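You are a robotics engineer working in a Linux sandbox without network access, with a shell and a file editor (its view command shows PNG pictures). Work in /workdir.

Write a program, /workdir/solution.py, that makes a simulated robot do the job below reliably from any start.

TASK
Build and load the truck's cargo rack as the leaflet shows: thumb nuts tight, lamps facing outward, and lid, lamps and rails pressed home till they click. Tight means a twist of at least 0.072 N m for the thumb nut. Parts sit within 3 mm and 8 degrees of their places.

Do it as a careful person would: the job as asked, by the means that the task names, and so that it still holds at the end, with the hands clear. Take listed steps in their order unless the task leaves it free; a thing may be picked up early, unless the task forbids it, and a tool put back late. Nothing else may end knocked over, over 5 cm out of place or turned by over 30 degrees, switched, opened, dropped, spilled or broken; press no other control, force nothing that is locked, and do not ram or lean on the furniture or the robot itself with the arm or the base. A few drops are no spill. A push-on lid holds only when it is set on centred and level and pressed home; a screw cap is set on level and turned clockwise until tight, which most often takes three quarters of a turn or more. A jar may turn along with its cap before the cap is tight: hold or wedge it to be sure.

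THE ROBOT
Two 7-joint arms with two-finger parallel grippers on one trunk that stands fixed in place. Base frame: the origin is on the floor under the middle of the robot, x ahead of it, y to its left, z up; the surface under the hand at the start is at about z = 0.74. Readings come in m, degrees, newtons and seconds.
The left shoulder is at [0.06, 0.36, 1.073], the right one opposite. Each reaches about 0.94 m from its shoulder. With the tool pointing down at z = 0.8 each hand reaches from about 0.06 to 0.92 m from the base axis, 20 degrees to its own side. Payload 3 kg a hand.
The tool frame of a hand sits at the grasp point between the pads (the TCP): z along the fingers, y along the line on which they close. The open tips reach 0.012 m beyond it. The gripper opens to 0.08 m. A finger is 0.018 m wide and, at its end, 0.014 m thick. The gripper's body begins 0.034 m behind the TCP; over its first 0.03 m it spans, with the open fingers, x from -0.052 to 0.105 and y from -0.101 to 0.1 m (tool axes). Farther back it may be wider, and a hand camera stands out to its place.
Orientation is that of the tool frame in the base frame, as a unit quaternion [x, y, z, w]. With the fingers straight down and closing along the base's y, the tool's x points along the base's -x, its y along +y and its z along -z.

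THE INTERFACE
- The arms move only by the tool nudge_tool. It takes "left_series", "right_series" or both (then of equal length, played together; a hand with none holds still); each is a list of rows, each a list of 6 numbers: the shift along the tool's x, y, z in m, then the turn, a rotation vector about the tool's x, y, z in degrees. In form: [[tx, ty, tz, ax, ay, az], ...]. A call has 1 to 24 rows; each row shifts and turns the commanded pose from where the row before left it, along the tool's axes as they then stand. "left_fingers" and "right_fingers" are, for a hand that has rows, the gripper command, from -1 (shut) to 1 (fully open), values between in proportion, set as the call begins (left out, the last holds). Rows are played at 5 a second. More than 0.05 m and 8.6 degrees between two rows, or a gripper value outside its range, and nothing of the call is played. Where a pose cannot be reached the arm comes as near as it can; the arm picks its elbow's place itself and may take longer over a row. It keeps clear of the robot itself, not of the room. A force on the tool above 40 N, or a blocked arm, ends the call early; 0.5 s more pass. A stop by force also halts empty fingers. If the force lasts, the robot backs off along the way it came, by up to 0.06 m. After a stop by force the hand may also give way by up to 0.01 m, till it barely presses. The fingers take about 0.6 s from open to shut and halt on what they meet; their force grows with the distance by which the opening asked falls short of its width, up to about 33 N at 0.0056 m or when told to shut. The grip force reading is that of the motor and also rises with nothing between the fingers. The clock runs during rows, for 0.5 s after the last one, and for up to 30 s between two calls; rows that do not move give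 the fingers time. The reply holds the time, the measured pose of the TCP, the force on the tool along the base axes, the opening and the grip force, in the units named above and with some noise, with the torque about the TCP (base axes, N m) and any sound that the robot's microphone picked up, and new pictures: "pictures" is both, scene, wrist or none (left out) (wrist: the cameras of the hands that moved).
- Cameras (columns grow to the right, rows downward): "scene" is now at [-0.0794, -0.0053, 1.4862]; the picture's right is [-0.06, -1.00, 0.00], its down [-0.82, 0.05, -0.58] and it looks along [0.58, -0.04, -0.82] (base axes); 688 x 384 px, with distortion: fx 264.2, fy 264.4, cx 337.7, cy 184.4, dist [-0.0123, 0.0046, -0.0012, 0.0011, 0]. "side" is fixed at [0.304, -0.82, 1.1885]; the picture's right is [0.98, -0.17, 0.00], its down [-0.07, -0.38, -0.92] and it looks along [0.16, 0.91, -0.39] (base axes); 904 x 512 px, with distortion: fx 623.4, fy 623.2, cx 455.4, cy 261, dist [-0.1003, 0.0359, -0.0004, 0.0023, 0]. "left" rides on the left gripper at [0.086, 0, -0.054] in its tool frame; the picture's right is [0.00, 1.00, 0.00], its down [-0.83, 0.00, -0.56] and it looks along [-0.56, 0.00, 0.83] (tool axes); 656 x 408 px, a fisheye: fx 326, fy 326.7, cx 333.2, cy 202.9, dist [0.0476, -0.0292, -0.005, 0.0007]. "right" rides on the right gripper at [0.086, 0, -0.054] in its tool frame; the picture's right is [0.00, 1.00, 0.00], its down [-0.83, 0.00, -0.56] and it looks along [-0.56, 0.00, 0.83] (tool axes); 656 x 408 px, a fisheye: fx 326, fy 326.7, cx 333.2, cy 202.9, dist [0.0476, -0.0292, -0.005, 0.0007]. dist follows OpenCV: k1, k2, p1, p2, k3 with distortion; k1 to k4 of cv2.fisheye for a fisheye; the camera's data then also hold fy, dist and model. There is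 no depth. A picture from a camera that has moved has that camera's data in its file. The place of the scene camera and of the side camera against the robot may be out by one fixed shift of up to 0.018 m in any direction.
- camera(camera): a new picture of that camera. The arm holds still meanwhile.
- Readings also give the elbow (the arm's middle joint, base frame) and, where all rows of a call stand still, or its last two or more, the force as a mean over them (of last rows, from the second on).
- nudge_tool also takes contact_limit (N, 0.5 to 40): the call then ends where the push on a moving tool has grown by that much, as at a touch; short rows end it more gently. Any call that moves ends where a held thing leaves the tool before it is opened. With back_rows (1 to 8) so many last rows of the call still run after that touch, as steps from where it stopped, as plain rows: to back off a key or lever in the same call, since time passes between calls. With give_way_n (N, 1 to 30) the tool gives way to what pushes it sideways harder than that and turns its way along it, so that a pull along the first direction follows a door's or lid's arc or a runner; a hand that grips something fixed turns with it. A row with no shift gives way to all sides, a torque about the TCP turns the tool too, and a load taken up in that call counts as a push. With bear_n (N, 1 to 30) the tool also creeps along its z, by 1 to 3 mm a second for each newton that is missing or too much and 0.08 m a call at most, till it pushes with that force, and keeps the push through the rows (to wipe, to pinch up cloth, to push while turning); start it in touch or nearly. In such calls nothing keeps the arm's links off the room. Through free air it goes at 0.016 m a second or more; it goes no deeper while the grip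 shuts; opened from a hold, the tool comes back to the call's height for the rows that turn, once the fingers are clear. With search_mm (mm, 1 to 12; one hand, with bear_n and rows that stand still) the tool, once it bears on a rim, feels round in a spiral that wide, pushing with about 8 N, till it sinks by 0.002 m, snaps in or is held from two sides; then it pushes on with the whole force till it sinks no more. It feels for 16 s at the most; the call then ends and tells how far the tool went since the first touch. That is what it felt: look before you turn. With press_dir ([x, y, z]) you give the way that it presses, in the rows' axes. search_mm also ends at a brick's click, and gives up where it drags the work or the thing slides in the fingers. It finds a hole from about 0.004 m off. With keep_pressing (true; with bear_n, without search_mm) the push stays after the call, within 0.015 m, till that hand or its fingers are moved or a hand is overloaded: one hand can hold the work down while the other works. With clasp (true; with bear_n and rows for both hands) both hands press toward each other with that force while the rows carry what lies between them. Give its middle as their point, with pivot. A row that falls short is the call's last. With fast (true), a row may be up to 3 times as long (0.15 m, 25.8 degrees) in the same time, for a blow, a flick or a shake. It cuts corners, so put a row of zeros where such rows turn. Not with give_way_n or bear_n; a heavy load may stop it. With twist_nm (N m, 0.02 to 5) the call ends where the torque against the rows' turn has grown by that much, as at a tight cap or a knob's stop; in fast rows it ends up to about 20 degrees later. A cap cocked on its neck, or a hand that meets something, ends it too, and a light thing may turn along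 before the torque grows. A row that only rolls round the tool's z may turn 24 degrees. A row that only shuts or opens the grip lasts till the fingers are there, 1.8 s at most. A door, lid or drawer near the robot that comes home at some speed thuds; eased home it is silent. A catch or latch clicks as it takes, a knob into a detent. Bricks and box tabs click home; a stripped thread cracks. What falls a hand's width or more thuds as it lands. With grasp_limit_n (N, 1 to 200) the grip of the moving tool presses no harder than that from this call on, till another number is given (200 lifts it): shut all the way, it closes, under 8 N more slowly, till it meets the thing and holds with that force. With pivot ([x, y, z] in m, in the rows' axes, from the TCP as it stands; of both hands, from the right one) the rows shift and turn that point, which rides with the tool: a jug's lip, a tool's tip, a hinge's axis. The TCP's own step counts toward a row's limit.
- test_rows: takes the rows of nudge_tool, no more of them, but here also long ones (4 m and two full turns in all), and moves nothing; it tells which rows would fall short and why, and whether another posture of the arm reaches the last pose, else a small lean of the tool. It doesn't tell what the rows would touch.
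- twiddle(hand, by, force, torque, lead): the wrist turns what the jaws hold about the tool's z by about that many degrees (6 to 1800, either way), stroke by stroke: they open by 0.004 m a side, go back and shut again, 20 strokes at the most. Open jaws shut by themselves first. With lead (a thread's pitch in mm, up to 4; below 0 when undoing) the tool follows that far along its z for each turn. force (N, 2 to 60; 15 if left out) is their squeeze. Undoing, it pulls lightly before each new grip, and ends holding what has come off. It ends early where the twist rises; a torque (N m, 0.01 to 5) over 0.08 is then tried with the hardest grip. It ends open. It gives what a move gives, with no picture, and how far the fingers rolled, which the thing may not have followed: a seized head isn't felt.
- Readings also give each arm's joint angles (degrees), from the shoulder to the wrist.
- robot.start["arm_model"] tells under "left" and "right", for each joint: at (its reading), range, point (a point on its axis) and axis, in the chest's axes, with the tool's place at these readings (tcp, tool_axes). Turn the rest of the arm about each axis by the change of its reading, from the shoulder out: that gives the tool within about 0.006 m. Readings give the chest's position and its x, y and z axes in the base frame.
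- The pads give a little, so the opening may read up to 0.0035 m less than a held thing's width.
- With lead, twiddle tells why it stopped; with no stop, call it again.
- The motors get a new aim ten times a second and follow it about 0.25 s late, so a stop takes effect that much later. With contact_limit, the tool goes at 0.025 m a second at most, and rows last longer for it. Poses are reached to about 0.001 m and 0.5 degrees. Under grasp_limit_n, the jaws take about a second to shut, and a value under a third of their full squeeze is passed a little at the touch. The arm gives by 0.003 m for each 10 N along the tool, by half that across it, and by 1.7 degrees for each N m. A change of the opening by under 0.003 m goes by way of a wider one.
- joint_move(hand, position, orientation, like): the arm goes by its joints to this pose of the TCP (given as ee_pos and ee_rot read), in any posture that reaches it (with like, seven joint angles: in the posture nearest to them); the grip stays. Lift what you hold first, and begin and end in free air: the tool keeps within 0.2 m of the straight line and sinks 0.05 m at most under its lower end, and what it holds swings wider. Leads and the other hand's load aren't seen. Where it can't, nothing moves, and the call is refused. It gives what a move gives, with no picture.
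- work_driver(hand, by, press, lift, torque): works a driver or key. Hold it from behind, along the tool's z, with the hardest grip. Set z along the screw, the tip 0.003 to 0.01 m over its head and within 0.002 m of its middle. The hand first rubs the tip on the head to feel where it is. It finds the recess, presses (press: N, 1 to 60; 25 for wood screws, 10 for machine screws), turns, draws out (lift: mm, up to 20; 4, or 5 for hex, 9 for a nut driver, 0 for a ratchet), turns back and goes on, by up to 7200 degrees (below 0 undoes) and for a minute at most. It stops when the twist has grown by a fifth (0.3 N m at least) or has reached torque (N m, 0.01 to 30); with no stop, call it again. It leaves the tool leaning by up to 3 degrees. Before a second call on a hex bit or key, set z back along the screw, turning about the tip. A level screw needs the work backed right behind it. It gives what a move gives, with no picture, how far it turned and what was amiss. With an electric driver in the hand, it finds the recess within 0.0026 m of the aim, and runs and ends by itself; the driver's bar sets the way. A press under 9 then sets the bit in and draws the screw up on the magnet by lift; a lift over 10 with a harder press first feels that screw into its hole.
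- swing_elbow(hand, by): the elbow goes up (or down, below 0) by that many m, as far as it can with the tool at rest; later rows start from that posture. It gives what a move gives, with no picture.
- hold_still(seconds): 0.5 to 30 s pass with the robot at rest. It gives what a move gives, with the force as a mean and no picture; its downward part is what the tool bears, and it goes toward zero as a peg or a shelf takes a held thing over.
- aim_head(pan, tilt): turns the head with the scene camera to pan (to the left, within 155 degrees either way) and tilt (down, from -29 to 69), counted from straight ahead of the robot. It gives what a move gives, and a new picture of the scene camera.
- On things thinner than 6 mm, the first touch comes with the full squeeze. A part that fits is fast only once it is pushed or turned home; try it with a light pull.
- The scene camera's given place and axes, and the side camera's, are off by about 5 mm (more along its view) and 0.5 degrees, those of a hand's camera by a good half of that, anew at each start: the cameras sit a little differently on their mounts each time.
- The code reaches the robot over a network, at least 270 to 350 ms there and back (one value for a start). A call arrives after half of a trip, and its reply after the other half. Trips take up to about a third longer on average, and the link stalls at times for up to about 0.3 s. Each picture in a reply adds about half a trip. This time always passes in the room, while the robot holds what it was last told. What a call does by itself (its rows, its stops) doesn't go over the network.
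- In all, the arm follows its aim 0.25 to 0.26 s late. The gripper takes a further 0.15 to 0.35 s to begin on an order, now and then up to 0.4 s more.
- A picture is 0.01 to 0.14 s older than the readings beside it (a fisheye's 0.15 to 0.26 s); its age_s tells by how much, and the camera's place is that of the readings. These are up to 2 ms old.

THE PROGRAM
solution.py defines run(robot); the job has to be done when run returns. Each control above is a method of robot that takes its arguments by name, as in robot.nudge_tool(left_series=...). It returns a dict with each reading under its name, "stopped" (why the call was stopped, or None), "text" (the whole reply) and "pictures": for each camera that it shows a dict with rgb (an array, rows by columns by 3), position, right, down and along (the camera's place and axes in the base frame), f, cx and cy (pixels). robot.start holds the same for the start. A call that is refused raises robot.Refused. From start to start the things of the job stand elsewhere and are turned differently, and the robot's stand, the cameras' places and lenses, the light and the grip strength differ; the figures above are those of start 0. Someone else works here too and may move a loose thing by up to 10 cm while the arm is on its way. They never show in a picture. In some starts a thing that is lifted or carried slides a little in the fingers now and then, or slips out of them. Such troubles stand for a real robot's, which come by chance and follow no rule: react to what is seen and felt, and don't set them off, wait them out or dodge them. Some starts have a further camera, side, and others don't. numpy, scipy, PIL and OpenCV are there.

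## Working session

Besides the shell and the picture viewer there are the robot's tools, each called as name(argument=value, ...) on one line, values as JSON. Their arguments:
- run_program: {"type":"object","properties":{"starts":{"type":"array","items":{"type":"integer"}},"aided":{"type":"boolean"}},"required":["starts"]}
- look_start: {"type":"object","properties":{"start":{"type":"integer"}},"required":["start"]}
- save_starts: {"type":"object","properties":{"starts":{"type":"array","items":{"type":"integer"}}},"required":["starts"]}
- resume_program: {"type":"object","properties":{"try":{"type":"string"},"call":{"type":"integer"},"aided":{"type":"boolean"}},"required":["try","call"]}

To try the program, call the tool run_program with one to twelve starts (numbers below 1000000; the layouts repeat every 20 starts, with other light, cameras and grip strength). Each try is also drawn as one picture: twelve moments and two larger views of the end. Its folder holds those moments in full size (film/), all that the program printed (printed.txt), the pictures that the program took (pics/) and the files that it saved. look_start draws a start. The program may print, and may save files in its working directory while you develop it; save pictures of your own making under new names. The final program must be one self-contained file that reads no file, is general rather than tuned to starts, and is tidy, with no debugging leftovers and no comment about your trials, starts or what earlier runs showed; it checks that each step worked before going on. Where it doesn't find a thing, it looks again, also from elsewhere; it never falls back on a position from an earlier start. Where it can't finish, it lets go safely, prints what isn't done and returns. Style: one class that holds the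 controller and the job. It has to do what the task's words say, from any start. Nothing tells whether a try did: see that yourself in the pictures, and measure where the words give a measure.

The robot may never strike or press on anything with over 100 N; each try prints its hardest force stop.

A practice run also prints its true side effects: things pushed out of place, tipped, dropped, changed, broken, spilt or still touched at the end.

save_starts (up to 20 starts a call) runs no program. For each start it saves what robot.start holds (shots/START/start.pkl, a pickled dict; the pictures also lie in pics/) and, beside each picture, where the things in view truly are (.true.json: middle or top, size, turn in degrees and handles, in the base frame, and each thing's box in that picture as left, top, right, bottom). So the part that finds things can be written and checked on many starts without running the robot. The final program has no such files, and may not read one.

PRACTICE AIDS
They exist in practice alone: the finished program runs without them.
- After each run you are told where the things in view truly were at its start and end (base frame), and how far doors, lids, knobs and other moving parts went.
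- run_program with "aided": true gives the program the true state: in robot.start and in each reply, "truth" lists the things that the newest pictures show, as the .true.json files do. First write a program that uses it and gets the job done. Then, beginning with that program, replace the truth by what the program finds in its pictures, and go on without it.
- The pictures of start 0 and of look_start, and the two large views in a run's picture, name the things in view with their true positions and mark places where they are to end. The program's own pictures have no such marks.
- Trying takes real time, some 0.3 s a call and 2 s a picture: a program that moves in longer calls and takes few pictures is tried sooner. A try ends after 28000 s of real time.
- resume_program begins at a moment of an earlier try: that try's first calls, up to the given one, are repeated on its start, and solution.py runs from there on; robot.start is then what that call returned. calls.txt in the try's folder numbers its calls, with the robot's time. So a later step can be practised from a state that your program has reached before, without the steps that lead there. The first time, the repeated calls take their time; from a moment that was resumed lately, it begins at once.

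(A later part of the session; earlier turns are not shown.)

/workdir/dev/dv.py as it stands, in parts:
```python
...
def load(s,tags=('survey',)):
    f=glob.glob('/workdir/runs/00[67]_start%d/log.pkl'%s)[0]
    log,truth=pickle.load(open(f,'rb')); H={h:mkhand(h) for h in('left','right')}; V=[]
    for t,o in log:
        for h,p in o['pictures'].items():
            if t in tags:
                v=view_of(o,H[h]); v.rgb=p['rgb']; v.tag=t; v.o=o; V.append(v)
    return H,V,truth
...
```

```bash
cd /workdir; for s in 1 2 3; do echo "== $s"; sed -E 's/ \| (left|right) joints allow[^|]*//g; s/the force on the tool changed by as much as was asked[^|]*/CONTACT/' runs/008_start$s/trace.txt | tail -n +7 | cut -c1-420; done
```

```text
== 1
      ## PART blue can left 0.7306 [0.326 0.108 0.74] [0 0 0]
7 t52/114 nudge right=9 fast=True -> [359.4,-481.3,1000.8] F[0.0,-0.1,0.1] M[-0.03,-0.02,-0.02] w80.1 q3,7=[-11,-16]
8 t55/119 nudge left=12 fast=True picture=wrist fingers=-0.34 -> [322.5,108.7,854.5] F[0.26,-0.44,0.03] M[0.0,0.01,-0.03] w26.7 q3,7=[20,54]
      ## look 0.5743 [0.516 0.491 -0.00 -0.00 -0.00 0.657]
9 t57/120 nudge left=3 -> [326.4,106.3,806.4] F[-0.5,0.0,0.2] M[-0.01,0.01,-0.01] w26.7 q3,7=[16,66]
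10 t59/121 nudge left=6 contact=3 -> [323.6,108.4,779.6] F[0.2,0.4,-0.7] M[-0.02,0.01,0.02] w26.7 q3,7=[8,73]
11 t60/123 nudge left=2 fingers=-1.0 -> [323.6,108.4,779.7] F[0.17,-0.16,0.36] M[-0.01,-0.06,-0.01] w16.4 q3,7=[8,73]
      ## grip None -0.0002 [0.5 0.792 -0.505 0.154 -0.328 -0.255]
12 t64/130 nudge left=17 fast=True picture=wrist -> [494.9,89.0,814.4] F[0.22,-0.17,-0.42] M[0.0,0.0,-0.01] w16.4 q3,7=[20,-47]
      ## deck 0.5415 [-0.428 -0.179 0.01 0.00 -0.01 -0.08]
      ## held 0.2609 [-0.83 0.09 0.01 -0.01 0.01 0.05]
13 t66/132 nudge left=2 -> [493.2,92.3,805.9] F[-0.2,-0.3,-1.0] M[0.01,-0.01,0.01] w16.4 q3,7=[19,-47]
14 t68/134 nudge left=4 contact=5 -> [492.6,92.2,793.6] F[0.6,0.8,1.4] M[0.01,0.01,-0.01] w16.4 q3,7=[18,-46]| stopped in row 4 (left hand): CONTACT
      ## feel [0.376 -0.893 0.101 -0.00 -0.14 0.172]
15 t69/136 nudge left=2 fingers=-0.48 -> [492.6,92.2,793.6] F[0.38,0.07,0.02] M[-0.02,0.01,-0.03] w20.4 q3,7=[18,-46]
16 t71/139 nudge left=5 fast=True picture=wrist -> [492.7,93.5,854.9] F[-0.54,0.17,0.14] M[0.02,0.0,0.01] w20.4 q3,7=[23,-51]
      ## check 0.4396 [-0.228 -0.711 -0.519 0.03 -0.03 -1.13]
      ## PART green can left 2.046 [0.611 0.147 0.74] [0.00 0 90]
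17 t74/143 nudge left=11 fast=True picture=wrist fingers=0.1 -> [611.7,145.4,855.1] F[-0.02,-0.16,0.0] M[0.02,0.01,-0.02] w44.4 q3,7=[4,25]
      ## look 0.6145 [0.357 -0.181 -0.00 -0.00 -0.00 -0.477]
18 t76/145 nudge left=3 -> [610.9,147.9,806.2] F[0.7,-0.4,-1.1] M[0.01,0.0,-0.04] w44.4 q3,7=[4,25]
19 t78/146 nudge left=6 contact=3 -> [611.3,148.5,777.8] F[-0.5,-0.5,0.0] M[0.0,0.01,-0.03] w44.4 q3,7=[3,25]
20 t80/148 nudge left=2 fingers=-1.0 -> [611.2,148.4,777.8] F[0.05,-0.02,0.11] M[0.0,0.02,0.04] w34.0 q3,7=[3,25]
      ## grip None -0.0002 [-0.156 0.595 -0.605 0.00 -0.115 0.231]
21 t86/157 nudge left=23 fast=True picture=wrist -> [454.8,89.4,809.7] F[0.31,-0.22,-0.41] M[0.0,-0.02,-0.03] w34.0 q3,7=[34,-124]
      ## deck 0.5752 [-0.493 0.06 0.04 0.00 -0.00 0.157]
      ## held 0.3157 [-1.25 -0.154 -0.05 -0.02 0.142 0.42]
22 t87/159 nudge left=2 -> [457.2,91.0,805.2] F[-0.3,0.3,0.2] M[-0.05,0.0,-0.01] w34.0 q3,7=[33,-124]
23 t89/162 nudge left=4 contact=5 -> [455.9,90.4,791.7] F[-0.7,0.3,0.0] M[-0.01,0.05,-0.01] w34.0 q3,7=[31,-122]| stopped in row 4 (left hand): CONTACT
      ## feel [-0.673 -0.104 0.08 0.103 0.02 0.00]
24 t91/163 nudge left=2 fingers=-0.05 -> [455.9,90.5,791.6] F[0.01,-0.02,0.16] M[0.03,-0.01,0.04] w38.3 q3,7=[31,-122]
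25 t92/167 nudge left=5 fast=True picture=wrist -> [454.9,90.8,855.6] F[-0.12,0.12,0.4] M[-0.01,0.0,-0.04] w38.3 q3,7=[42,-131]
      ## check 0.3781 [-0.372 -0.261 -0.132 0.04 -0.06 0.824]
      ## PART red can left 1.465 [0.534 0.178 0.74] [-0.00 0 -90]
26 t96/172 nudge left=11 fast=True picture=wrist fingers=0.1 -> [535.3,177.3,855.3] F[0.11,-0.01,-0.18] M[0.04,0.02,-0.02] w44.4 q3,7=[21,-51]
      ## look 0.6185 [0.386 -0.342 -0.00 0.00 -0.00 -0.00]
27 t97/173 nudge left=3 -> [532.0,178.1,806.9] F[-0.2,0.2,0.2] M[-0.01,0.03,-0.02] w44.4 q3,7=[17,-47]
28 t99/175 nudge left=6 contact=3 -> [534.6,178.2,775.9] F[-0.1,-1.1,-0.2] M[0.02,-0.05,0.0] w44.4 q3,7=[15,-45]
29 t101/177 nudge left=2 fingers=-1.0 -> [534.6,178.0,776.1] F[-0.11,0.0,-0.04] M[0.01,0.01,0.01] w34.2 q3,7=[15,-45]
      ## grip None 0 [-0.165 1.32 1.09 -0.01 0.162 -0.01]
30 t105/183 nudge left=16 fast=True picture=wrist -> [417.2,91.0,809.8] F[-0.1,0.24,-0.5] M[0.0,0.02,0.04] w34.2 q3,7=[14,44]
      ## deck 0.5241 [0.555 0.09 0.09 0.00 -0.00 -0.05]
      ## held 0.3248 [-0.00 0.01 -0.00 0.01 -0.07 -0.328]
31 t106/186 nudge left=2 -> [417.2,90.2,804.3] F[-0.6,0.0,-0.5] M[0.0,0.01,-0.02] w34.2 q3,7=[13,45]
32 t108/188 nudge left=4 contact=5 -> [418.7,91.9,790.2] F[0.8,0.2,1.7] M[0.0,-0.02,0.02] w34.2 q3,7=[12,45]| stopped in row 4 (left hand): CONTACT
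      ## feel [-1.18 1.12 0.01 0.00 0.283 0.234]
33 t110/190 nudge left=2 fingers=-0.05 -> [418.7,91.9,790.2] F[0.11,-0.08,0.03] M[-0.02,-0.05,-0.02] w38.2 q3,7=[12,45]
34 t112/193 nudge left=5 fast=True picture=wrist -> [417.7,91.6,854.6] F[-0.13,-0.01,0.19] M[-0.02,0.0,0.02] w38.2 q3,7=[17,39]
      ## check 0.4341 [-1.03 0.03 0.96 0.04 -0.05 0.09]
      ## PART cool box right 1.337 [0.328 -0.2 0.74] [0 0 0]
35 t115/196 nudge left=11 fast=True -> [357.5,478.8,1000.6] F[-0.3,-0.2,-0.2] M[-0.02,0.01,-0.01] w38.2 q3,7=[-13,-14]
36 t118/201 nudge right=11 fast=True picture=wrist fingers=0.08 -> [328.5,-200.0,855.4] F[0.36,0.5,0.04] M[0.02,-0.02,-0.03] w42.9 q3,7=[-46,-45]
      ## look 0.4244 [0.356 -0.12 -0.00 -0.00 0.00 -0.227]
37 t120/203 nudge right=3 fast=True -> [327.8,-200.2,789.2] F[0.0,-0.3,-0.1] M[0.0,-0.01,0.01] w42.9 q3,7=[-28,-99]
38 t122/204 nudge right=5 contact=3 -> [326.8,-199.2,765.6] F[-0.1,-0.7,-0.6] M[-0.01,-0.01,0.01] w42.9 q3,7=[-14,-113]
39 t124/206 nudge right=2 fingers=-1.0 -> [326.7,-199.2,765.1] F[-0.08,0.28,0.26] M[-0.03,0.01,-0.04] w33.3 q3,7=[-14,-113]
      ## grip None 6.939e-18 [-0.382 1.08 0.09 0.08 0.08 0.168]
40 t129/213 nudge right=16 fast=True picture=wrist -> [423.7,26.8,795.0] F[0.02,-0.06,-0.22] M[0.01,0.03,-0.01] w33.3 q3,7=[-11,-51]
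      ## deck 0.4847 [-0.506 0.152 -0.158 -0.01 0.00 -0.03]
      ## held 0.2235 [0.348 0.151 -0.132 0.04 0.201 -0.181]
41 t131/215 nudge right=2 -> [422.6,27.4,788.4] F[0.2,-0.7,0.1] M[0.01,-0.01,0.0] w33.3 q3,7=[-11,-50]
42 t132/216 nudge right=3 contact=5 -> [422.6,27.3,779.3] F[-0.6,-0.1,1.6] M[0.0,-0.02,0.01] w33.3 q3,7=[-10,-51]| stopped in row 3 (right hand): CONTACT
      ## feel [0.249 0.686 -0.357 -0.369 0.115 0.183]
43 t134/218 nudge right=2 fingers=-0.07 -> [422.6,27.3,779.3] F[-0.05,-0.04,-0.02] M[0.02,0.0,0.0] w37.5 q3,7=[-10,-51]
44 t136/221 nudge right=5 fast=True picture=wrist -> [423.6,26.7,856.1] F[-0.36,0.07,0.39] M[0.01,0.01,0.01] w37.5 q3,7=[-13,-47]
      ## check 0.2617 [1.1 0.675 -1.96 -0.02 0.132 0.07]
      ## PART lid right 4.594 [0.454 -0.285 0.74] [0 0 0]
45 t139/225 nudge right=10 fast=True picture=wrist fingers=0.16 -> [454.5,-284.0,854.5] F[0.02,0.02,-0.04] M[0.01,-0.01,0.01] w46.4 q3,7=[-25,-78]
      ## look 0.7112 [0.155 -0.07 -0.00 -0.00 0.00 -0.275]
46 t140/226 nudge right=3 fast=True -> [453.2,-283.3,776.1] F[0.8,-0.4,-0.1] M[-0.02,0.0,0.02] w46.4 q3,7=[-16,-96]
47 t142/228 nudge right=4 contact=3 -> [455.0,-285.2,758.4] F[-0.1,-0.5,0.5] M[0.01,0.01,0.01] w46.4 q3,7=[-11,-98]
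48 t144/229 nudge right=2 fingers=-1.0 -> [454.9,-284.9,758.3] F[-0.21,0.11,0.25] M[-0.01,0.0,0.0] w35.0 q3,7=[-10,-99]
      ## grip None -0.0012 [0.305 -0.787 2.39 -0.09 -0.402 0.04]
49 t148/236 nudge right=16 fast=True picture=wrist -> [423.2,26.8,811.0] F[0.33,0.3,-0.56] M[0.0,-0.01,0.01] w35.0 q3,7=[-14,-50]
      ## deck 0.5038 [0.185 -0.363 -0.0978 -0.01 0.00 -0.08]
      ## held 0.1677 [-1.41 0.155 0.00 -0.03 -0.207 -0.373]
50 t149/238 nudge right=2 -> [423.2,25.3,804.6] F[0.6,0.3,0.4] M[0.0,-0.01,-0.03] w35.0 q3,7=[-13,-50]
51 t150/241 nudge right=3 contact=5 -> [423.5,25.5,796.8] F[-0.6,-0.5,0.2] M[0.01,-0.01,-0.02] w35.0 q3,7=[-12,-51]| heard: snap | stopped in row 3 (right hand): CONTACT
      ## feel [0.123 -0.585 -2.71 -0.04 -0.378 -0.09]
52 t153/245 nudge right=8 bear_n=20 press_d=[0.0,-0.0,1.0] -> [423.4,26.4,796.1] F[-2.56,-3.93,17.6] M[0.0,0.15,-0.03] w35.0 q3,7=[-12,-51]
      ## press [-0.776 -0.455 -2.01 -0.04 -0.702 0.08]
53 t155/248 nudge right=2 fingers=0.0 -> [423.2,26.3,796.4] F[0.0,-0.12,-0.15] M[-0.01,0.0,0.02] w40.1 q3,7=[-12,-51]
54 t157/251 nudge right=5 fast=True picture=wrist -> [422.6,25.9,845.8] F[-0.02,0.2,0.23] M[0.01,0.02,-0.02] w40.1 q3,7=[-14,-48]
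      ## check 0.5604 [1.07 -0.636 1.79 0.02 -0.139 -0.576]
55 t161/254 nudge right=15 fast=True -> [359.0,-479.4,1001.0] F[-0.1,0.3,-0.8] M[-0.05,0.02,-0.01] w40.1 q3,7=[-34,-1]
== 2
      ## PART tool chest right 4.912 [0.787 -0.257 0.74] [0.00 0 90]
7 t52/121 nudge left=13 fast=True -> [359.9,479.8,995.6] F[0.6,-0.8,0.1] M[-0.01,0.01,-0.02] w80.3 q3,7=[-11,-16]
8 t55/125 nudge right=10 fast=True picture=wrist fingers=-0.19 -> [789.1,-257.1,856.1] F[0.11,0.1,-0.19] M[0.0,0.02,-0.01] w33.2 q3,7=[11,-67]
      ## look 0.485 [-0.38 -0.03 -0.00 0.00 0.00 -0.177]
9 t57/127 nudge right=3 fast=True -> [786.5,-256.5,786.9] F[0.5,-0.3,-0.2] M[0.02,0.0,0.01] w33.2 q3,7=[10,-66]
10 t59/128 nudge right=6 contact=3 -> [786.5,-256.9,761.9] F[-0.1,1.0,-0.8] M[0.01,-0.03,0.03] w33.2 q3,7=[10,-66]
11 t60/131 nudge right=2 fingers=-1.0 -> [786.7,-257.2,761.5] F[-0.07,0.26,0.17] M[-0.02,-0.03,-0.03] w21.7 q3,7=[10,-66]
      ## grip None -0.0006 [0.385 0.123 -0.08 0.09 0.07 0.158]
12 t65/139 nudge right=17 fast=True picture=wrist -> [628.5,-38.0,789.1] F[0.06,-0.17,-0.54] M[0.0,-0.01,-0.01] w21.3 q3,7=[0,28]
      ## deck 0.4995 [-0.462 -0.284 -0.06 -0.01 0.01 -0.111]
      ## held 0.2177 [2.49 0.02 -0.00 -0.02 -0.148 0.969]
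13 t66/141 nudge right=2 -> [631.1,-37.5,784.9] F[-0.6,-0.1,-0.2] M[-0.01,-0.03,0.0] w21.3 q3,7=[0,28]
14 t68/142 nudge right=3 contact=5 -> [630.8,-37.0,784.9] F[-0.7,-1.0,-0.7] M[0.02,0.0,0.03] w21.3 q3,7=[0,28]| stopped in row 3 (right hand): CONTACT
      ## feel [-0.03 0.488 -9.49 -0.119 -0.04 0.165]
15 t72/148 nudge right=2 bear_n=8 search_=4 press_d=[-0.0,-0.0,1.0] -> [627.8,-37.0,777.5] F[-0.36,-0.02,6.5] M[-0.01,-0.02,-0.03] w21.3 q3,7=[0,28]| the right tool went since the first touch: [-0.0037, -0.0005, -0.007] | stopped in row 2 (right hand): it sank and bears again, or is held from two sides; the commanded pose is now the measured one
      ## search [2.95 0.593 -2.08 -0.226 -0.5 0.165]
16 t74/150 nudge right=2 fingers=-0.34 -> [627.8,-37.2,777.4] F[0.28,0.05,0.06] M[-0.03,0.0,0.0] w26.2 q3,7=[0,28]
17 t75/153 nudge right=5 fast=True picture=wrist -> [626.6,-36.3,854.8] F[-0.38,0.12,0.06] M[-0.02,0.03,0.02] w26.2 q3,7=[0,28]
      ## check 0.5734 [0.175 -0.665 -1.04 -0.02 0.03 0.677]
      ## PART extinguisher right 0.7193 [0.738 -0.193 0.74] [-0.00 -0 -180]
18 t78/156 nudge right=8 fast=True picture=wrist fingers=-0.4 -> [740.2,-193.7,856.2] F[0.48,-0.36,-0.09] M[-0.01,0.0,-0.03] w24.4 q3,7=[1,-1]
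      ## look 0.5781 [-0.412 -0.658 -0.00 0.00 0.00 -2.72]
19 t80/158 nudge right=3 -> [738.8,-191.9,806.8] F[0.1,0.0,-0.4] M[0.0,-0.03,0.0] w24.4 q3,7=[0,2]
20 t82/160 nudge right=8 contact=3 -> [738.3,-195.6,771.7] F[0.1,0.3,0.7] M[0.01,-0.04,0.02] w24.4 q3,7=[0,1]
21 t84/161 nudge right=2 fingers=-1.0 -> [738.3,-195.6,771.9] F[0.1,0.05,0.35] M[-0.01,-0.01,0.0] w13.2 q3,7=[1,1]
      ## grip None -0.0006 [0.426 -2.82 -0.485 -0.09 -0.241 -0.275]
22 t88/168 nudge right=15 fast=True picture=wrist -> [565.8,-37.1,805.2] F[0.19,-0.08,-0.3] M[-0.03,0.01,0.04] w13.2 q3,7=[16,-47]
      ## deck 0.5935 [-0.142 0.725 0.106 0.00 -0.00 0.05]
      ## held 0.2629 [-0.487 -0.133 0.02 -0.128 -0.02 0.642]
23 t89/170 nudge right=2 -> [568.5,-41.8,801.3] F[0.4,0.2,-0.3] M[0.01,0.0,0.01] w13.2 q3,7=[16,-48]
24 t91/174 nudge right=4 contact=5 -> [567.8,-41.6,785.9] F[0.7,0.8,-0.5] M[0.02,0.01,-0.01] w13.2 q3,7=[16,-48]| stopped in row 4 (right hand): CONTACT
      ## feel [0.584 0.2 0.05 -0.05 0.07 -0.226]
25 t93/176 nudge right=2 fingers=-0.55 -> [567.7,-41.6,785.9] F[-0.01,0.19,0.25] M[-0.02,0.01,-0.03] w18.0 q3,7=[16,-48]
26 t94/179 nudge right=5 fast=True picture=wrist -> [568.6,-40.5,853.9] F[0.13,0.1,0.67] M[0.02,-0.02,-0.01] w18.0 q3,7=[19,-50]
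      ## check 0.4195 [0.299 -0.151 -2.08 0.03 -0.05 0.103]
      ## PART gas bottle right 0.03037 [0.497 -0.293 0.74] [0.00 0 90]
27 t98/184 nudge right=11 fast=True picture=wrist fingers=-0.12 -> [495.9,-292.1,856.0] F[0.02,-0.31,0.15] M[-0.01,-0.02,0.0] w35.3 q3,7=[13,-57]
      ## look 0.6022 [-0.331 0.02 0.00 0.00 0.00 -0.00]
28 t100/185 nudge right=3 -> [497.0,-292.6,808.1] F[0.0,0.2,0.0] M[-0.04,0.02,-0.02] w35.3 q3,7=[10,-53]
29 t102/187 nudge right=8 contact=3 -> [498.8,-294.6,770.1] F[0.3,1.0,-0.7] M[0.01,-0.01,0.03] w35.3 q3,7=[7,-52]
30 t104/188 nudge right=2 fingers=-1.0 -> [498.8,-294.7,770.0] F[0.11,-0.09,0.13] M[0.03,-0.03,0.0] w24.8 q3,7=[7,-52]
      ## grip None -0.0004 [1.51 -1.79 0.415 -0.159 0.03 -0.09]
31 t108/194 nudge right=16 fast=True picture=wrist -> [566.9,2.4,801.4] F[0.28,-0.2,-0.09] M[-0.02,-0.01,-0.02] w24.8 q3,7=[18,-43]
      ## deck 0.5645 [0.799 -0.04 -0.146 0.00 -0.01 -0.00]
      ## held 0.2882 [-2.16 -0.03 0.04 0.04 -0.04 -0.00]
32 t110/196 nudge right=2 -> [567.7,-0.4,795.5] F[-0.5,-1.3,0.5] M[0.02,0.02,0.01] w24.8 q3,7=[18,-43]
33 t111/199 nudge right=3 contact=5 -> [566.6,-2.0,784.1] F[-0.1,0.2,0.2] M[0.03,0.01,0.0] w24.8 q3,7=[18,-43]| stopped in row 3 (right hand): CONTACT
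      ## feel [0.505 0.704 -0.162 -0.03 -0.279 0.424]
34 t113/201 nudge right=2 fingers=-0.27 -> [566.6,-2.3,783.9] F[0.45,0.52,0.16] M[-0.02,0.01,0.02] w28.8 q3,7=[18,-43]
35 t115/204 nudge right=5 fast=True picture=wrist -> [566.0,-1.9,855.3] F[0.0,-0.05,0.58] M[-0.02,-0.01,-0.03] w28.8 q3,7=[21,-45]
      ## check 0.4979 [0.663 1.19 0.687 -0.115 0.09 -1.37]
      ## PART lamp right 2.499 [0.753 -0.104 0.74] [-0.00 0 -90]
36 t118/208 nudge right=10 fast=True picture=wrist fingers=-0.4 -> [754.7,-101.6,852.7] F[-0.06,-0.16,0.22] M[-0.02,0.01,0.03] w23.7 q3,7=[3,10]
      ## look 0.6383 [-0.565 -0.386 -0.00 0.00 -0.00 0.871]
37 t120/209 nudge right=3 fast=True -> [753.7,-104.3,796.7] F[0.0,0.8,0.2] M[0.01,0.0,-0.01] w23.7 q3,7=[3,9]
38 t122/211 nudge right=6 contact=3 -> [750.8,-103.8,770.8] F[-0.1,0.3,-0.2] M[0.05,0.01,-0.02] w23.7 q3,7=[3,9]
39 t123/213 nudge right=2 fingers=-1.0 -> [750.8,-103.8,770.4] F[-0.22,-0.11,-0.02] M[0.02,0.05,-0.02] w12.3 q3,7=[3,9]
      ## grip None -0.0015 [1.7 -0.375 -1.98 0.01 -0.114 0.184]
40 t126/219 nudge right=12 fast=True picture=wrist -> [652.3,-77.2,803.7] F[0.19,0.22,-0.51] M[0.0,0.01,0.0] w12.3 q3,7=[2,26]
      ## deck 0.5815 [-0.09 -0.689 -0.06 -0.01 0.01 0.163]
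      ## held 0.4625 [-2.53 -0.536 0.02 0.02 -0.05 -0.423]
41 t128/221 nudge right=2 -> [650.0,-76.7,795.6] F[-0.3,0.1,-0.8] M[0.03,-0.01,0.02] w12.3 q3,7=[2,26]
42 t130/223 nudge right=3 contact=5 -> [650.4,-77.0,784.4] F[0.0,-0.1,-0.4] M[0.07,0.01,0.03] w12.3 q3,7=[2,26]| heard: snap | stopped in row 3 (right hand): CONTACT
      ## feel [-0.549 0.00 -0.161 0.03 -0.4 0.125]
43 t132/228 nudge right=8 bear_n=20 press_d=[0.01,0.0,1.0] -> [650.6,-76.9,784.3] F[-8.11,-4.57,18.01] M[-0.02,0.1,0.01] w12.3 q3,7=[2,26]
      ## press [-0.751 0.1 -0.06 0.03 -0.515 0.01]
44 t135/231 nudge right=2 fingers=-0.55 -> [650.5,-76.9,784.3] F[0.01,-0.08,0.36] M[0.0,0.01,-0.02] w17.5 q3,7=[2,26]
45 t136/234 nudge right=5 fast=True picture=wrist -> [649.1,-77.0,847.9] F[-0.14,-0.35,0.09] M[0.0,0.03,0.01] w17.5 q3,7=[2,26]
      ## check 0.461 [0.05 0.02 -0.07 0.01 0.00 -0.145]
      ## PART lamp right 2.892 [0.735 -0.29 0.74] [0.00 0 90]
46 t140/239 nudge right=11 fast=True picture=wrist fingers=-0.4 -> [737.8,-289.1,851.8] F[0.26,0.01,-0.12] M[-0.01,0.01,-0.04] w23.4 q3,7=[4,-20]
      ## look 0.5762 [0.158 -0.132 -0.00 -0.00 0.00 -0.217]
47 t141/240 nudge right=3 fast=True -> [734.0,-289.5,794.3] F[0.0,0.2,0.7] M[-0.01,-0.03,0.0] w23.4 q3,7=[4,-20]
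48 t143/242 nudge right=6 contact=3 -> [736.6,-290.9,769.9] F[-0.4,0.5,-0.2] M[0.02,0.0,0.01] w23.4 q3,7=[4,-19]
49 t145/244 nudge right=2 fingers=-1.0 -> [736.3,-291.0,770.7] F[-0.05,-0.09,0.74] M[-0.01,0.0,0.0] w12.7 q3,7=[4,-19]
      ## grip None -0.0011 [-0.295 -1.23 -2.28 0.139 -0.08 0.166]
50 t150/254 nudge right=21 fast=True picture=wrist -> [620.1,-78.8,804.1] F[-0.16,0.16,-0.28] M[0.02,0.0,0.0] w12.7 q3,7=[32,-133]
      ## deck 0.5268 [-0.186 0.536 0.04 0.01 0.00 -0.113]
      ## held 0.406 [-0.984 0.24 0.02 0.225 -0.06 1.86]
51 t152/257 nudge right=2 -> [619.0,-77.9,797.1] F[0.6,-0.3,0.4] M[-0.02,-0.01,-0.03] w12.7 q3,7=[32,-134]
52 t154/259 nudge right=4 contact=5 -> [618.9,-77.6,784.8] F[0.0,0.6,0.0] M[-0.02,0.05,-0.03] w12.6 q3,7=[31,-134]| heard: snap | stopped in row 4 (right hand): CONTACT
      ## feel [-0.763 -0.235 -0.223 -0.02 0.05 -0.226]
53 t156/263 nudge right=8 bear_n=20 press_d=[-0.0,-0.0,1.0] -> [619.1,-77.5,784.7] F[-6.69,-4.18,18.35] M[-0.02,0.12,-0.08] w12.6 q3,7=[31,-134]
      ## press [-0.559 -0.325 -0.123 0.09 0.285 -0.226]
54 t159/267 nudge right=2 fingers=-0.55 -> [619.1,-77.5,784.7] F[0.01,-0.16,0.02] M[0.01,0.03,-0.03] w17.3 q3,7=[31,-134]
55 t161/271 nudge right=5 fast=True picture=wrist -> [618.2,-80.7,846.6] F[-0.12,-0.22,0.26] M[0.04,0.0,-0.01] w17.3 q3,7=[36,-137]
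      ## check 0.4958 [0.332 -0.126 0.105 0.01 -0.00 1.86]
56 t165/274 nudge right=18 fast=True -> [361.0,-478.0,1003.0] F[0.3,0.0,0.2] M[0.01,0.01,-0.02] w17.3 q3,7=[21,-33]
== 3
      ## PART rail left 0.04164 [0.557 0.103 0.745] [-0.00 -0 -180]
7 t51/114 nudge right=9 fast=True -> [359.9,-481.2,999.3] F[-0.3,0.4,1.4] M[0.03,-0.01,0.03] w80.1 q3,7=[-21,-10]
8 t54/118 nudge left=11 fast=True picture=wrist fingers=-0.6 -> [558.0,102.7,855.0] F[-0.2,0.09,-0.02] M[-0.01,0.01,0.01] w16.1 q3,7=[26,-52]
      ## look 0.447 [0.38 -0.01 0.00 -0.00 0.00 -0.167]
9 t56/119 nudge left=3 -> [557.1,103.4,800.9] F[-0.7,-0.1,-0.1] M[0.03,-0.06,0.0] w16.1 q3,7=[21,-48]
10 t57/120 nudge left=4 contact=3 -> [556.8,104.6,785.2] F[-0.5,-0.4,0.0] M[-0.05,0.02,0.01] w16.1 q3,7=[20,-48]
11 t59/122 nudge left=2 fingers=-1.0 -> [556.7,104.6,785.3] F[-0.03,0.06,0.09] M[0.01,-0.06,0.03] w6.0 q3,7=[20,-48]
      ## grip None 0 [1.24 -0.316 -0.454 0.00 0.00 0.127]
12 t62/127 nudge left=9 fast=True picture=wrist -> [520.7,95.4,813.3] F[-0.11,-0.3,-0.33] M[0.01,-0.01,0.0] w6.0 q3,7=[23,-45]
      ## deck 0.5882 [-0.522 -0.411 0.351 -0.01 -0.00 -0.08]
      ## held 0.2904 [-0.489 -0.03 -0.0999 -0.03 0.182 0.02]
13 t63/129 nudge left=2 -> [519.3,98.9,807.2] F[0.1,-0.4,-1.5] M[-0.02,-0.01,-0.01] w6.0 q3,7=[23,-45]
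14 t65/132 nudge left=4 contact=5 -> [520.5,98.7,799.9] F[0.4,-0.5,-0.5] M[-0.03,-0.03,0.03] w6.0 q3,7=[22,-45]| stopped in row 4 (left hand): CONTACT
      ## feel [0.3 0.431 -5.36 -0.119 0.103 0.07]
15 t67/136 nudge left=8 bear_n=20 press_d=[0.0,-0.0,1.0] -> [521.5,98.4,793.2] F[-4.02,3.7,16.33] M[0.05,0.14,0.01] w6.0 q3,7=[21,-44]| heard: snap
      ## press [0.03 1.44 1.34 -0.119 0.103 0.07]
16 t70/139 nudge left=2 fingers=-0.75 -> [521.3,98.3,793.2] F[-0.3,0.07,0.18] M[0.01,0.01,0.02] w10.3 q3,7=[21,-44]
17 t71/142 nudge left=5 fast=True picture=wrist -> [522.6,99.7,846.2] F[-0.16,0.14,0.18] M[-0.01,0.01,0.0] w10.3 q3,7=[26,-48]
      ## check 0.4617 [0.472 -1.05 2.69 -0.03 -0.161 -0.242]
      ## PART rail left 0.03251 [0.601 0.102 0.745] [-0.00 -0 -180]
18 t74/146 nudge left=7 fast=True picture=wrist fingers=-0.6 -> [598.0,101.3,854.9] F[0.46,-0.23,-0.05] M[0.0,0.0,0.0] w16.0 q3,7=[24,-54]
      ## look 0.4216 [0.881 0.446 0.00 -0.00 0.00 -0.162]
19 t76/147 nudge left=3 -> [600.9,102.7,802.8] F[-1.0,-0.3,-0.1] M[-0.03,-0.01,-0.01] w16.0 q3,7=[21,-52]
20 t77/149 nudge left=4 contact=3 -> [602.1,102.3,784.6] F[0.1,0.0,0.6] M[-0.02,0.0,0.01] w16.0 q3,7=[20,-51]
21 t79/151 nudge left=2 fingers=-1.0 -> [602.1,102.2,784.7] F[-0.1,-0.16,0.2] M[0.02,0.0,-0.02] w6.2 q3,7=[20,-51]
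      ## grip None 0.0002 [-0.773 1.49 0.146 0.08 -0.08 0.0962]
22 t82/157 nudge left=13 fast=True picture=wrist -> [380.7,100.0,811.7] F[0.13,-0.1,-0.54] M[-0.04,0.02,-0.03] w6.2 q3,7=[27,-35]
      ## deck 0.5634 [0.271 0.97 0.128 -0.00 0.01 -0.146]
      ## held 0.3273 [-1.26 -0.05 -0.0998 -0.05 0.142 0.03]
23 t84/159 nudge left=2 -> [380.2,99.5,806.6] F[0.2,0.2,-0.6] M[-0.02,0.03,0.02] w6.2 q3,7=[27,-35]
24 t85/161 nudge left=4 contact=5 -> [381.0,99.4,799.9] F[0.4,-1.6,1.0] M[-0.02,-0.04,-0.01] w6.2 q3,7=[25,-34]| stopped in row 4 (left hand): CONTACT
      ## feel [-0.736 -0.08 -5.81 0.02 -0.106 0.0965]
25 t88/165 nudge left=8 bear_n=20 press_d=[0.0,0.0,1.0] -> [380.3,100.2,792.7] F[-2.89,1.22,14.7] M[0.08,0.1,-0.08] w6.2 q3,7=[23,-32]| heard: snap
      ## press [0.07 -0.78 1.39 -0.06 -0.02 0.0966]
26 t90/168 nudge left=2 fingers=-0.75 -> [380.2,100.4,792.7] F[-0.44,-0.34,0.57] M[0.02,0.0,-0.01] w10.0 q3,7=[23,-32]
27 t92/171 nudge left=5 fast=True picture=wrist -> [379.4,101.2,847.8] F[0.13,0.33,0.17] M[0.04,0.01,0.01] w10.0 q3,7=[36,-46]
      ## check 0.4238 [1.52 0.965 0.476 -0.05 -0.112 -0.387]
28 t95/174 nudge left=13 fast=True -> [360.4,481.6,999.0] F[-0.1,-0.4,-1.1] M[0.0,-0.01,-0.01] w10.0 q3,7=[13,-30]
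```

```bash
cd /workdir; grep twidd runs/008_start0/trace.txt | cut -c1-900; ls start0/pics shots | head -40
```

```text
33 t170/278 twidd hand=left by=1800 torque=0.1 lead=1.0 -> [469.1,87.4,787.9] F[0.13,0.04,-0.06] M[0.01,-0.01,0.0] w34.2 q3,7=[51,-197] | fingers rolled: 1080.0 | strokes: 7
      ## twiddle [2.81 0.894 -2.21 0.316 -0.707 -179]
34 t232/356 twidd hand=left by=1800 torque=0.1 lead=1.0 -> [468.3,90.5,786.2] F[0.07,0.02,0.06] M[0.02,0.05,0.0] w32.9 q3,7=[51,-199] | fingers rolled: 900.0 | strokes: 6
      ## twiddle [5.89 0.03 -0.506 0.952 -0.08 -179]
35 t267/391 twidd hand=left by=1800 torque=0.1 lead=1.0 -> [468.1,90.4,786.1] F[-0.14,-0.05,0.05] M[-0.02,0.01,0.02] w32.9 q3,7=[15,-9] | fingers rolled: 198.0 | strokes: 4
      ## twiddle [5.78 -0.165 -0.406 0.294 -0.281 -36.2]
44 t306/426 twidd hand=left by=1800 torque=0.1 lead=1.0 -> [465.2,12.6,797.6] F[0.0,0.02,0.03] M[-0.03,0.01,0.01] w0.0 q3,7=[22,-35] | fingers rolled: 180.0 | strokes: 2
      ## twiddle [-0.739 0.04 -10.6 0.361 -0.01 0.239]
shots:
0
1
10
11
12
13
14
15
16
17
18
19
2
3
4
5
6
7
8
9

start0/pics:
000_left.json
000_left.png
000_right.json
000_right.png
000_scene.json
000_scene.png
000_side.json
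000_side.png
```

```bash
cd /workdir; cat > dev/rd.py <<'E'
import pickle
def readlog(p):
    f=open(p,'rb'); L=[]
    while True:
        try: L.append(pickle.load(f))
        except EOFError: return L
E
cd dev; python3 -c "
from rd import *
L=readlog('/workdir/runs/008_start0/log.pkl')
for n,name,kw,o,st in L:
    if name=='twiddle': print(n,o['text'],[k for k in o],'\n')
L=readlog('/workdir/runs/008_start1/log.pkl')
for n,name,kw,o,st in L:
    if n==51: print(n,{k:v for k,v in o.items() if k not in('text','pictures')},'\n')
"; ls /workdir/runs/008_start0 /workdir/v | head -50
```

```text
33 time: 170.0
left_ee_pos: [0.4691, 0.0874, 0.7879]
left_ee_rot: [-0.695, 0.719, -0.004, 0.002]
left_ft_force: [-0.5, 0.1, -0.6]
left_mean force: [0.13, 0.04, -0.06]
left_moment: [0.01, -0.01, 0.0]
left_gripper_width: 0.0342
left_finger_force: 0.1
left_joint angles: [-23.8, 39.2, 51.0, 133.1, -60.0, 34.6, -197.3]
left_elbow: [0.3073, 0.3962, 1.2837]
right_ee_pos: [0.3597, -0.4787, 1.0016]
right_ee_rot: [-0.001, 1.0, 0.001, -0.001]
right_ft_force: [-0.6, -0.7, 0.0]
right_mean force: [0.02, 0.06, 0.01]
right_moment: [0.02, -0.01, 0.03]
right_gripper_width: 0.08
right_finger_force: 0.2
right_joint angles: [-7.2, -37.3, -15.5, 163.4, -11.5, 53.6, -12.7]
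right_elbow: [-0.0708, -0.3686, 1.3702]
chest position: [-0.0, -0.0001, 1.073]
chest axes: [[1.0, 0.0, 0.0], [0.0, 1.0, 0.0], [0.0, 0.0, 1.0]]
head pan, tilt: [-3.6, 54.8]
fingers rolled: 1080.0
strokes: 7 ['stopped', 'text', 'time', 'left_ee_pos', 'left_ee_rot', 'left_ft_force', 'left_mean force', 'left_moment', 'left_gripper_width', 'left_finger_force', 'left_joint angles', 'left_elbow', 'right_ee_pos', 'right_ee_rot', 'right_ft_force', 'right_mean force', 'right_moment', 'right_gripper_width', 'right_finger_force', 'right_joint angles', 'right_elbow', 'chest position', 'chest axes', 'head pan, tilt', 'fingers rolled', 'strokes', 'truth', 'pictures'] 

34 time: 232.5
left_ee_pos: [0.4683, 0.0905, 0.7862]
left_ee_rot: [-0.691, 0.723, -0.004, -0.003]
left_ft_force: [0.0, 0.1, 0.6]
left_mean force: [0.07, 0.02, 0.06]
left_moment: [0.02, 0.05, 0.0]
left_gripper_width: 0.0329
left_finger_force: 0.1
left_joint angles: [-24.5, 39.5, 51.1, 133.4, -59.9, 34.3, -198.6]
left_elbow: [0.3092, 0.4, 1.2835]
right_ee_pos: [0.3597, -0.4787, 1.0016]
right_ee_rot: [-0.001, 1.0, 0.001, -0.001]
right_ft_force: [0.9, -0.7, -0.2]
right_mean force: [0.08, 0.28, -0.11]
right_moment: [0.03, -0.01, -0.01]
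right_gripper_width: 0.08
right_finger_force: 0.1
right_joint angles: [-7.2, -37.3, -15.4, 163.4, -11.5, 53.6, -12.7]
right_elbow: [-0.0708, -0.3686, 1.3702]
chest position: [-0.0, -0.0001, 1.073]
chest axes: [[1.0, 0.0, 0.0], [0.0, 1.0, 0.0], [0.0, 0.0, 1.0]]
head pan, tilt: [-3.6, 54.8]
fingers rolled: 900.0
strokes: 6 ['stopped', 'text', 'time', 'left_ee_pos', 'left_ee_rot', 'left_ft_force', 'left_mean force', 'left_moment', 'left_gripper_width', 'left_finger_force', 'left_joint angles', 'left_elbow', 'right_ee_pos', 'right_ee_rot', 'right_ft_force', 'right_mean force', 'right_moment', 'right_gripper_width', 'right_finger_force', 'right_joint angles', 'right_elbow', 'chest position', 'chest axes', 'head pan, tilt', 'fingers rolled', 'strokes', 'truth', 'pictures'] 

35 time: 267.1
left_ee_pos: [0.4681, 0.0904, 0.7861]
left_ee_rot: [0.461, 0.887, -0.003, 0.0]
left_ft_force: [-0.2, -0.5, 0.4]
left_mean force: [-0.14, -0.05, 0.05]
left_moment: [-0.02, 0.01, 0.02]
left_gripper_width: 0.0329
left_finger_force: 0.1
left_joint angles: [15.4, 24.3, 15.2, 137.7, -17.8, 19.6, -8.7]
left_elbow: [0.2487, 0.2851, 1.3297]
right_ee_pos: [0.3597, -0.4787, 1.0016]
right_ee_rot: [-0.001, 1.0, 0.001, -0.001]
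right_ft_force: [0.4, -0.7, 0.7]
right_mean force: [-0.12, 0.03, -0.01]
right_moment: [0.01, 0.0, -0.01]
right_gripper_width: 0.08
right_finger_force: 0.0
right_joint angles: [-7.2, -37.3, -15.4, 163.4, -11.5, 53.6, -12.7]
right_elbow: [-0.0708, -0.3686, 1.3702]
chest position: [-0.0, -0.0001, 1.073]
chest axes: [[1.0, 0.0, 0.0], [0.0, 1.0, 0.0], [0.0, 0.0, 1.0]]
head pan, tilt: [-3.6, 54.8]
fingers rolled: 198.0
strokes: 4
stopped: the twist at the wrist rose to the torque asked for ['stopped', 'text', 'time', 'left_ee_pos', 'left_ee_rot', 'left_ft_force', 'left_mean force', 'left_moment', 'left_gripper_width', 'left_finger_force', 'left_joint angles', 'left_elbow', 'right_ee_pos', 'right_ee_rot', 'right_ft_force', 'right_mean force', 'right_moment', 'right_gripper_width', 'right_finger_force', 'right_joint angles', 'right_elbow', 'chest position', 'chest axes', 'head pan, tilt', 'fingers rolled', 'strokes', 'truth', 'pictures'] 

44 time: 306.4
left_ee_pos: [0.4652, 0.0126, 0.7976]
left_ee_rot: [0.72, 0.694, -0.002, -0.002]
left_ft_force: [-0.9, 0.7, 0.7]
left_mean force: [0.0, 0.02, 0.03]
left_moment: [-0.03, 0.01, 0.01]
left_gripper_width: 0.0
left_finger_force: 18.1
left_joint angles: [15.7, 28.6, 22.5, 128.7, -23.4, 26.8, -35.2]
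left_elbow: [0.262, 0.2711, 1.3133]
right_ee_pos: [0.3597, -0.4787, 1.0016]
right_ee_rot: [-0.001, 1.0, 0.001, -0.001]
right_ft_force: [0.0, 0.7, 0.2]
right_mean force: [0.06, 0.08, -0.24]
right_moment: [0.0, 0.01, 0.0]
right_gripper_width: 0.08
right_finger_force: 0.0
right_joint angles: [-7.2, -37.3, -15.4, 163.4, -11.5, 53.6, -12.7]
right_elbow: [-0.0708, -0.3686, 1.3702]
chest position: [-0.0, -0.0001, 1.073]
chest axes: [[1.0, 0.0, 0.0], [0.0, 1.0, 0.0], [0.0, 0.0, 1.0]]
head pan, tilt: [-3.6, 54.8]
fingers rolled: 180.0
strokes: 2
stopped: the grip shut on nothing ['stopped', 'text', 'time', 'left_ee_pos', 'left_ee_rot', 'left_ft_force', 'left_mean force', 'left_moment', 'left_gripper_width', 'left_finger_force', 'left_joint angles', 'left_elbow', 'right_ee_pos', 'right_ee_rot', 'right_ft_force', 'right_mean force', 'right_moment', 'right_gripper_width', 'right_finger_force', 'right_joint angles', 'right_elbow', 'chest position', 'chest axes', 'head pan, tilt', 'fingers rolled', 'strokes', 'truth', 'pictures'] 

51 {'stopped': "stopped in row 3 (right hand): the force on the tool changed by as much as was asked; the commanded pose now lies on the row's line, as far along as the tool got", 'time': 150.5, 'left_ee_pos': [0.3577, 0.4789, 1.0006], 'left_ee_rot': [-0.002, 1.0, -0.001, 0.002], 'left_ft_force': [0.2, -0.6, 0.3], 'left_moment': [-0.06, 0.02, 0.02], 'left_gripper_width': 0.0382, 'left_finger_force': 0.1, 'left_joint angles': [-10.1, -37.5, -12.7, 164.1, -9.5, 52.9, -14.2], 'left_elbow': [-0.0703, 0.3582, 1.3714], 'right_ee_pos': [0.4235, 0.0255, 0.7968], 'right_ee_rot': [-0.696, 0.718, 0.001, 0.001], 'right_ft_force': [-0.6, -0.5, 0.2], 'right_moment': [0.01, -0.01, -0.02], 'right_gripper_width': 0.035, 'right_finger_force': 37.5, 'right_joint angles': [60.3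, 26.4, -12.2, 130.3, 13.4, 24.3, -51.0], 'right_elbow': [0.1817, -0.1833, 1.3217], "right joints allow a turn about the tool's z of": [200.0, -210.0], 'chest position': [-0.0, 0.0, 1.073], 'chest axes': [[1.0, 0.0, 0.0], [0.0, 1.0, 0.0], [0.0, 0.0, 1.0]], 'head pan, tilt': [0.5, 53.8], 'heard': 'snap', 'stopped in row 3 (right hand)': "the force on the tool changed by as much as was asked; the commanded pose now lies on the row's line, as far along as the tool got", 'truth': [{'name': 'cargo rack deck', 'centre': [0.453, -0.006, 0.762], 'size': [0.244, 0.156, 0.045], 'yaw': -91.0, 'tilt': 0, 'foot_top_z': [0.74, 0.785]}, {'name': 'sand ladder', 'centre': [0.287, 0.235, 0.752], 'size': [0.104, 0.03, 0.005], 'yaw': -97.0, 'tilt': 0, 'foot_top_z': [0.75, 0.755]}, {'name': 'sand ladder', 'centre': [0.348, 0.227, 0.752], 'size': [0.104, 0.03, 0.005], 'yaw': -97.0, 'tilt': 0, 'foot_top_z': [0.75, 0.755]}, {'name': 'red jerry can', 'centre': [0.418, 0.092, 0.778], 'size': [0.035, 0.017, 0.048], 'yaw': -92.0, 'tilt': 0, 'foot_top_z': [0.754, 0.802]}, {'name': 'green jerry can', 'centre': [0.456, 0.09, 0.778], 'size': [0.035, 0.017, 0.048], 'yaw': -91.0, 'tilt': 0, 'foot_top_z': [0.754, 0.802]}, {'name': 'blue jerry can', 'centre': [0.493, 0.09, 0.778], 'size': [0.035, 0.017, 0.048], 'yaw': -92.0, 'tilt': 0, 'foot_top_z': [0.754, 0.802]}, {'name': 'model cool box', 'centre': [0.424, 0.027, 0.769], 'size': [0.054, 0.034, 0.03], 'yaw': -91.0, 'tilt': 0, 'foot_top_z': [0.754, 0.785]}, {'name': 'model gas bottle', 'centre': [0.399, -0.228, 0.763], 'size': [0.026, 0.026, 0.047], 'yaw': -64.0, 'tilt': 0, 'foot_top_z': [0.74, 0.787]}, {'name': 'model fire extinguisher', 'centre': [0.581, -0.179, 0.763], 'size': [0.014, 0.014, 0.046], 'yaw': 28.0, 'tilt': 0, 'foot_top_z': [0.74, 0.786]},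 {'name': 'model tool chest', 'centre': [0.315, -0.117, 0.751], 'size': [0.022, 0.044, 0.022], 'yaw': -133.0, 'tilt': 0, 'foot_top_z': [0.74, 0.762]}, {'name': 'thumb nut', 'centre': [0.338, -0.059, 0.748], 'size': [0.022, 0.022, 0.016], 'yaw': -143.0, 'tilt': 0, 'foot_top_z': [0.74, 0.756]}, {'name': 'thumb nut', 'centre': [0.539, 0.274, 0.748], 'size': [0.022, 0.022, 0.016], 'yaw': 6.0, 'tilt': 0, 'foot_top_z': [0.74, 0.756]}, {'name': 'cool box lid', 'centre': [0.423, 0.027, 0.786], 'size': [0.056, 0.036, 0.015], 'yaw': -92.0, 'tilt': 0, 'foot_top_z': [0.778, 0.794]}, {'name': 'model spot lamp', 'centre': [0.408, -0.167, 0.757], 'size': [0.013, 0.021, 0.034], 'yaw': 15.0, 'tilt': 0, 'foot_top_z': [0.74, 0.774]}, {'name': 'model spot lamp', 'centre': [0.551, -0.299, 0.757], 'size': [0.013, 0.021, 0.034], 'yaw': 140.0, 'tilt': 0, 'foot_top_z': [0.74, 0.774]}, {'name': 'model spot lamp', 'centre': [0.595, -0.121, 0.757], 'size': [0.013, 0.021, 0.034], 'yaw': 42.0, 'tilt': 0, 'foot_top_z': [0.74, 0.774]}]} 

/workdir/runs/008_start0:
calls.txt
film.png
log.pkl
printed.txt
solution.py
trace.txt

/workdir/v:
a.png
all0.png
all1.png
b.png
leaf.png
```

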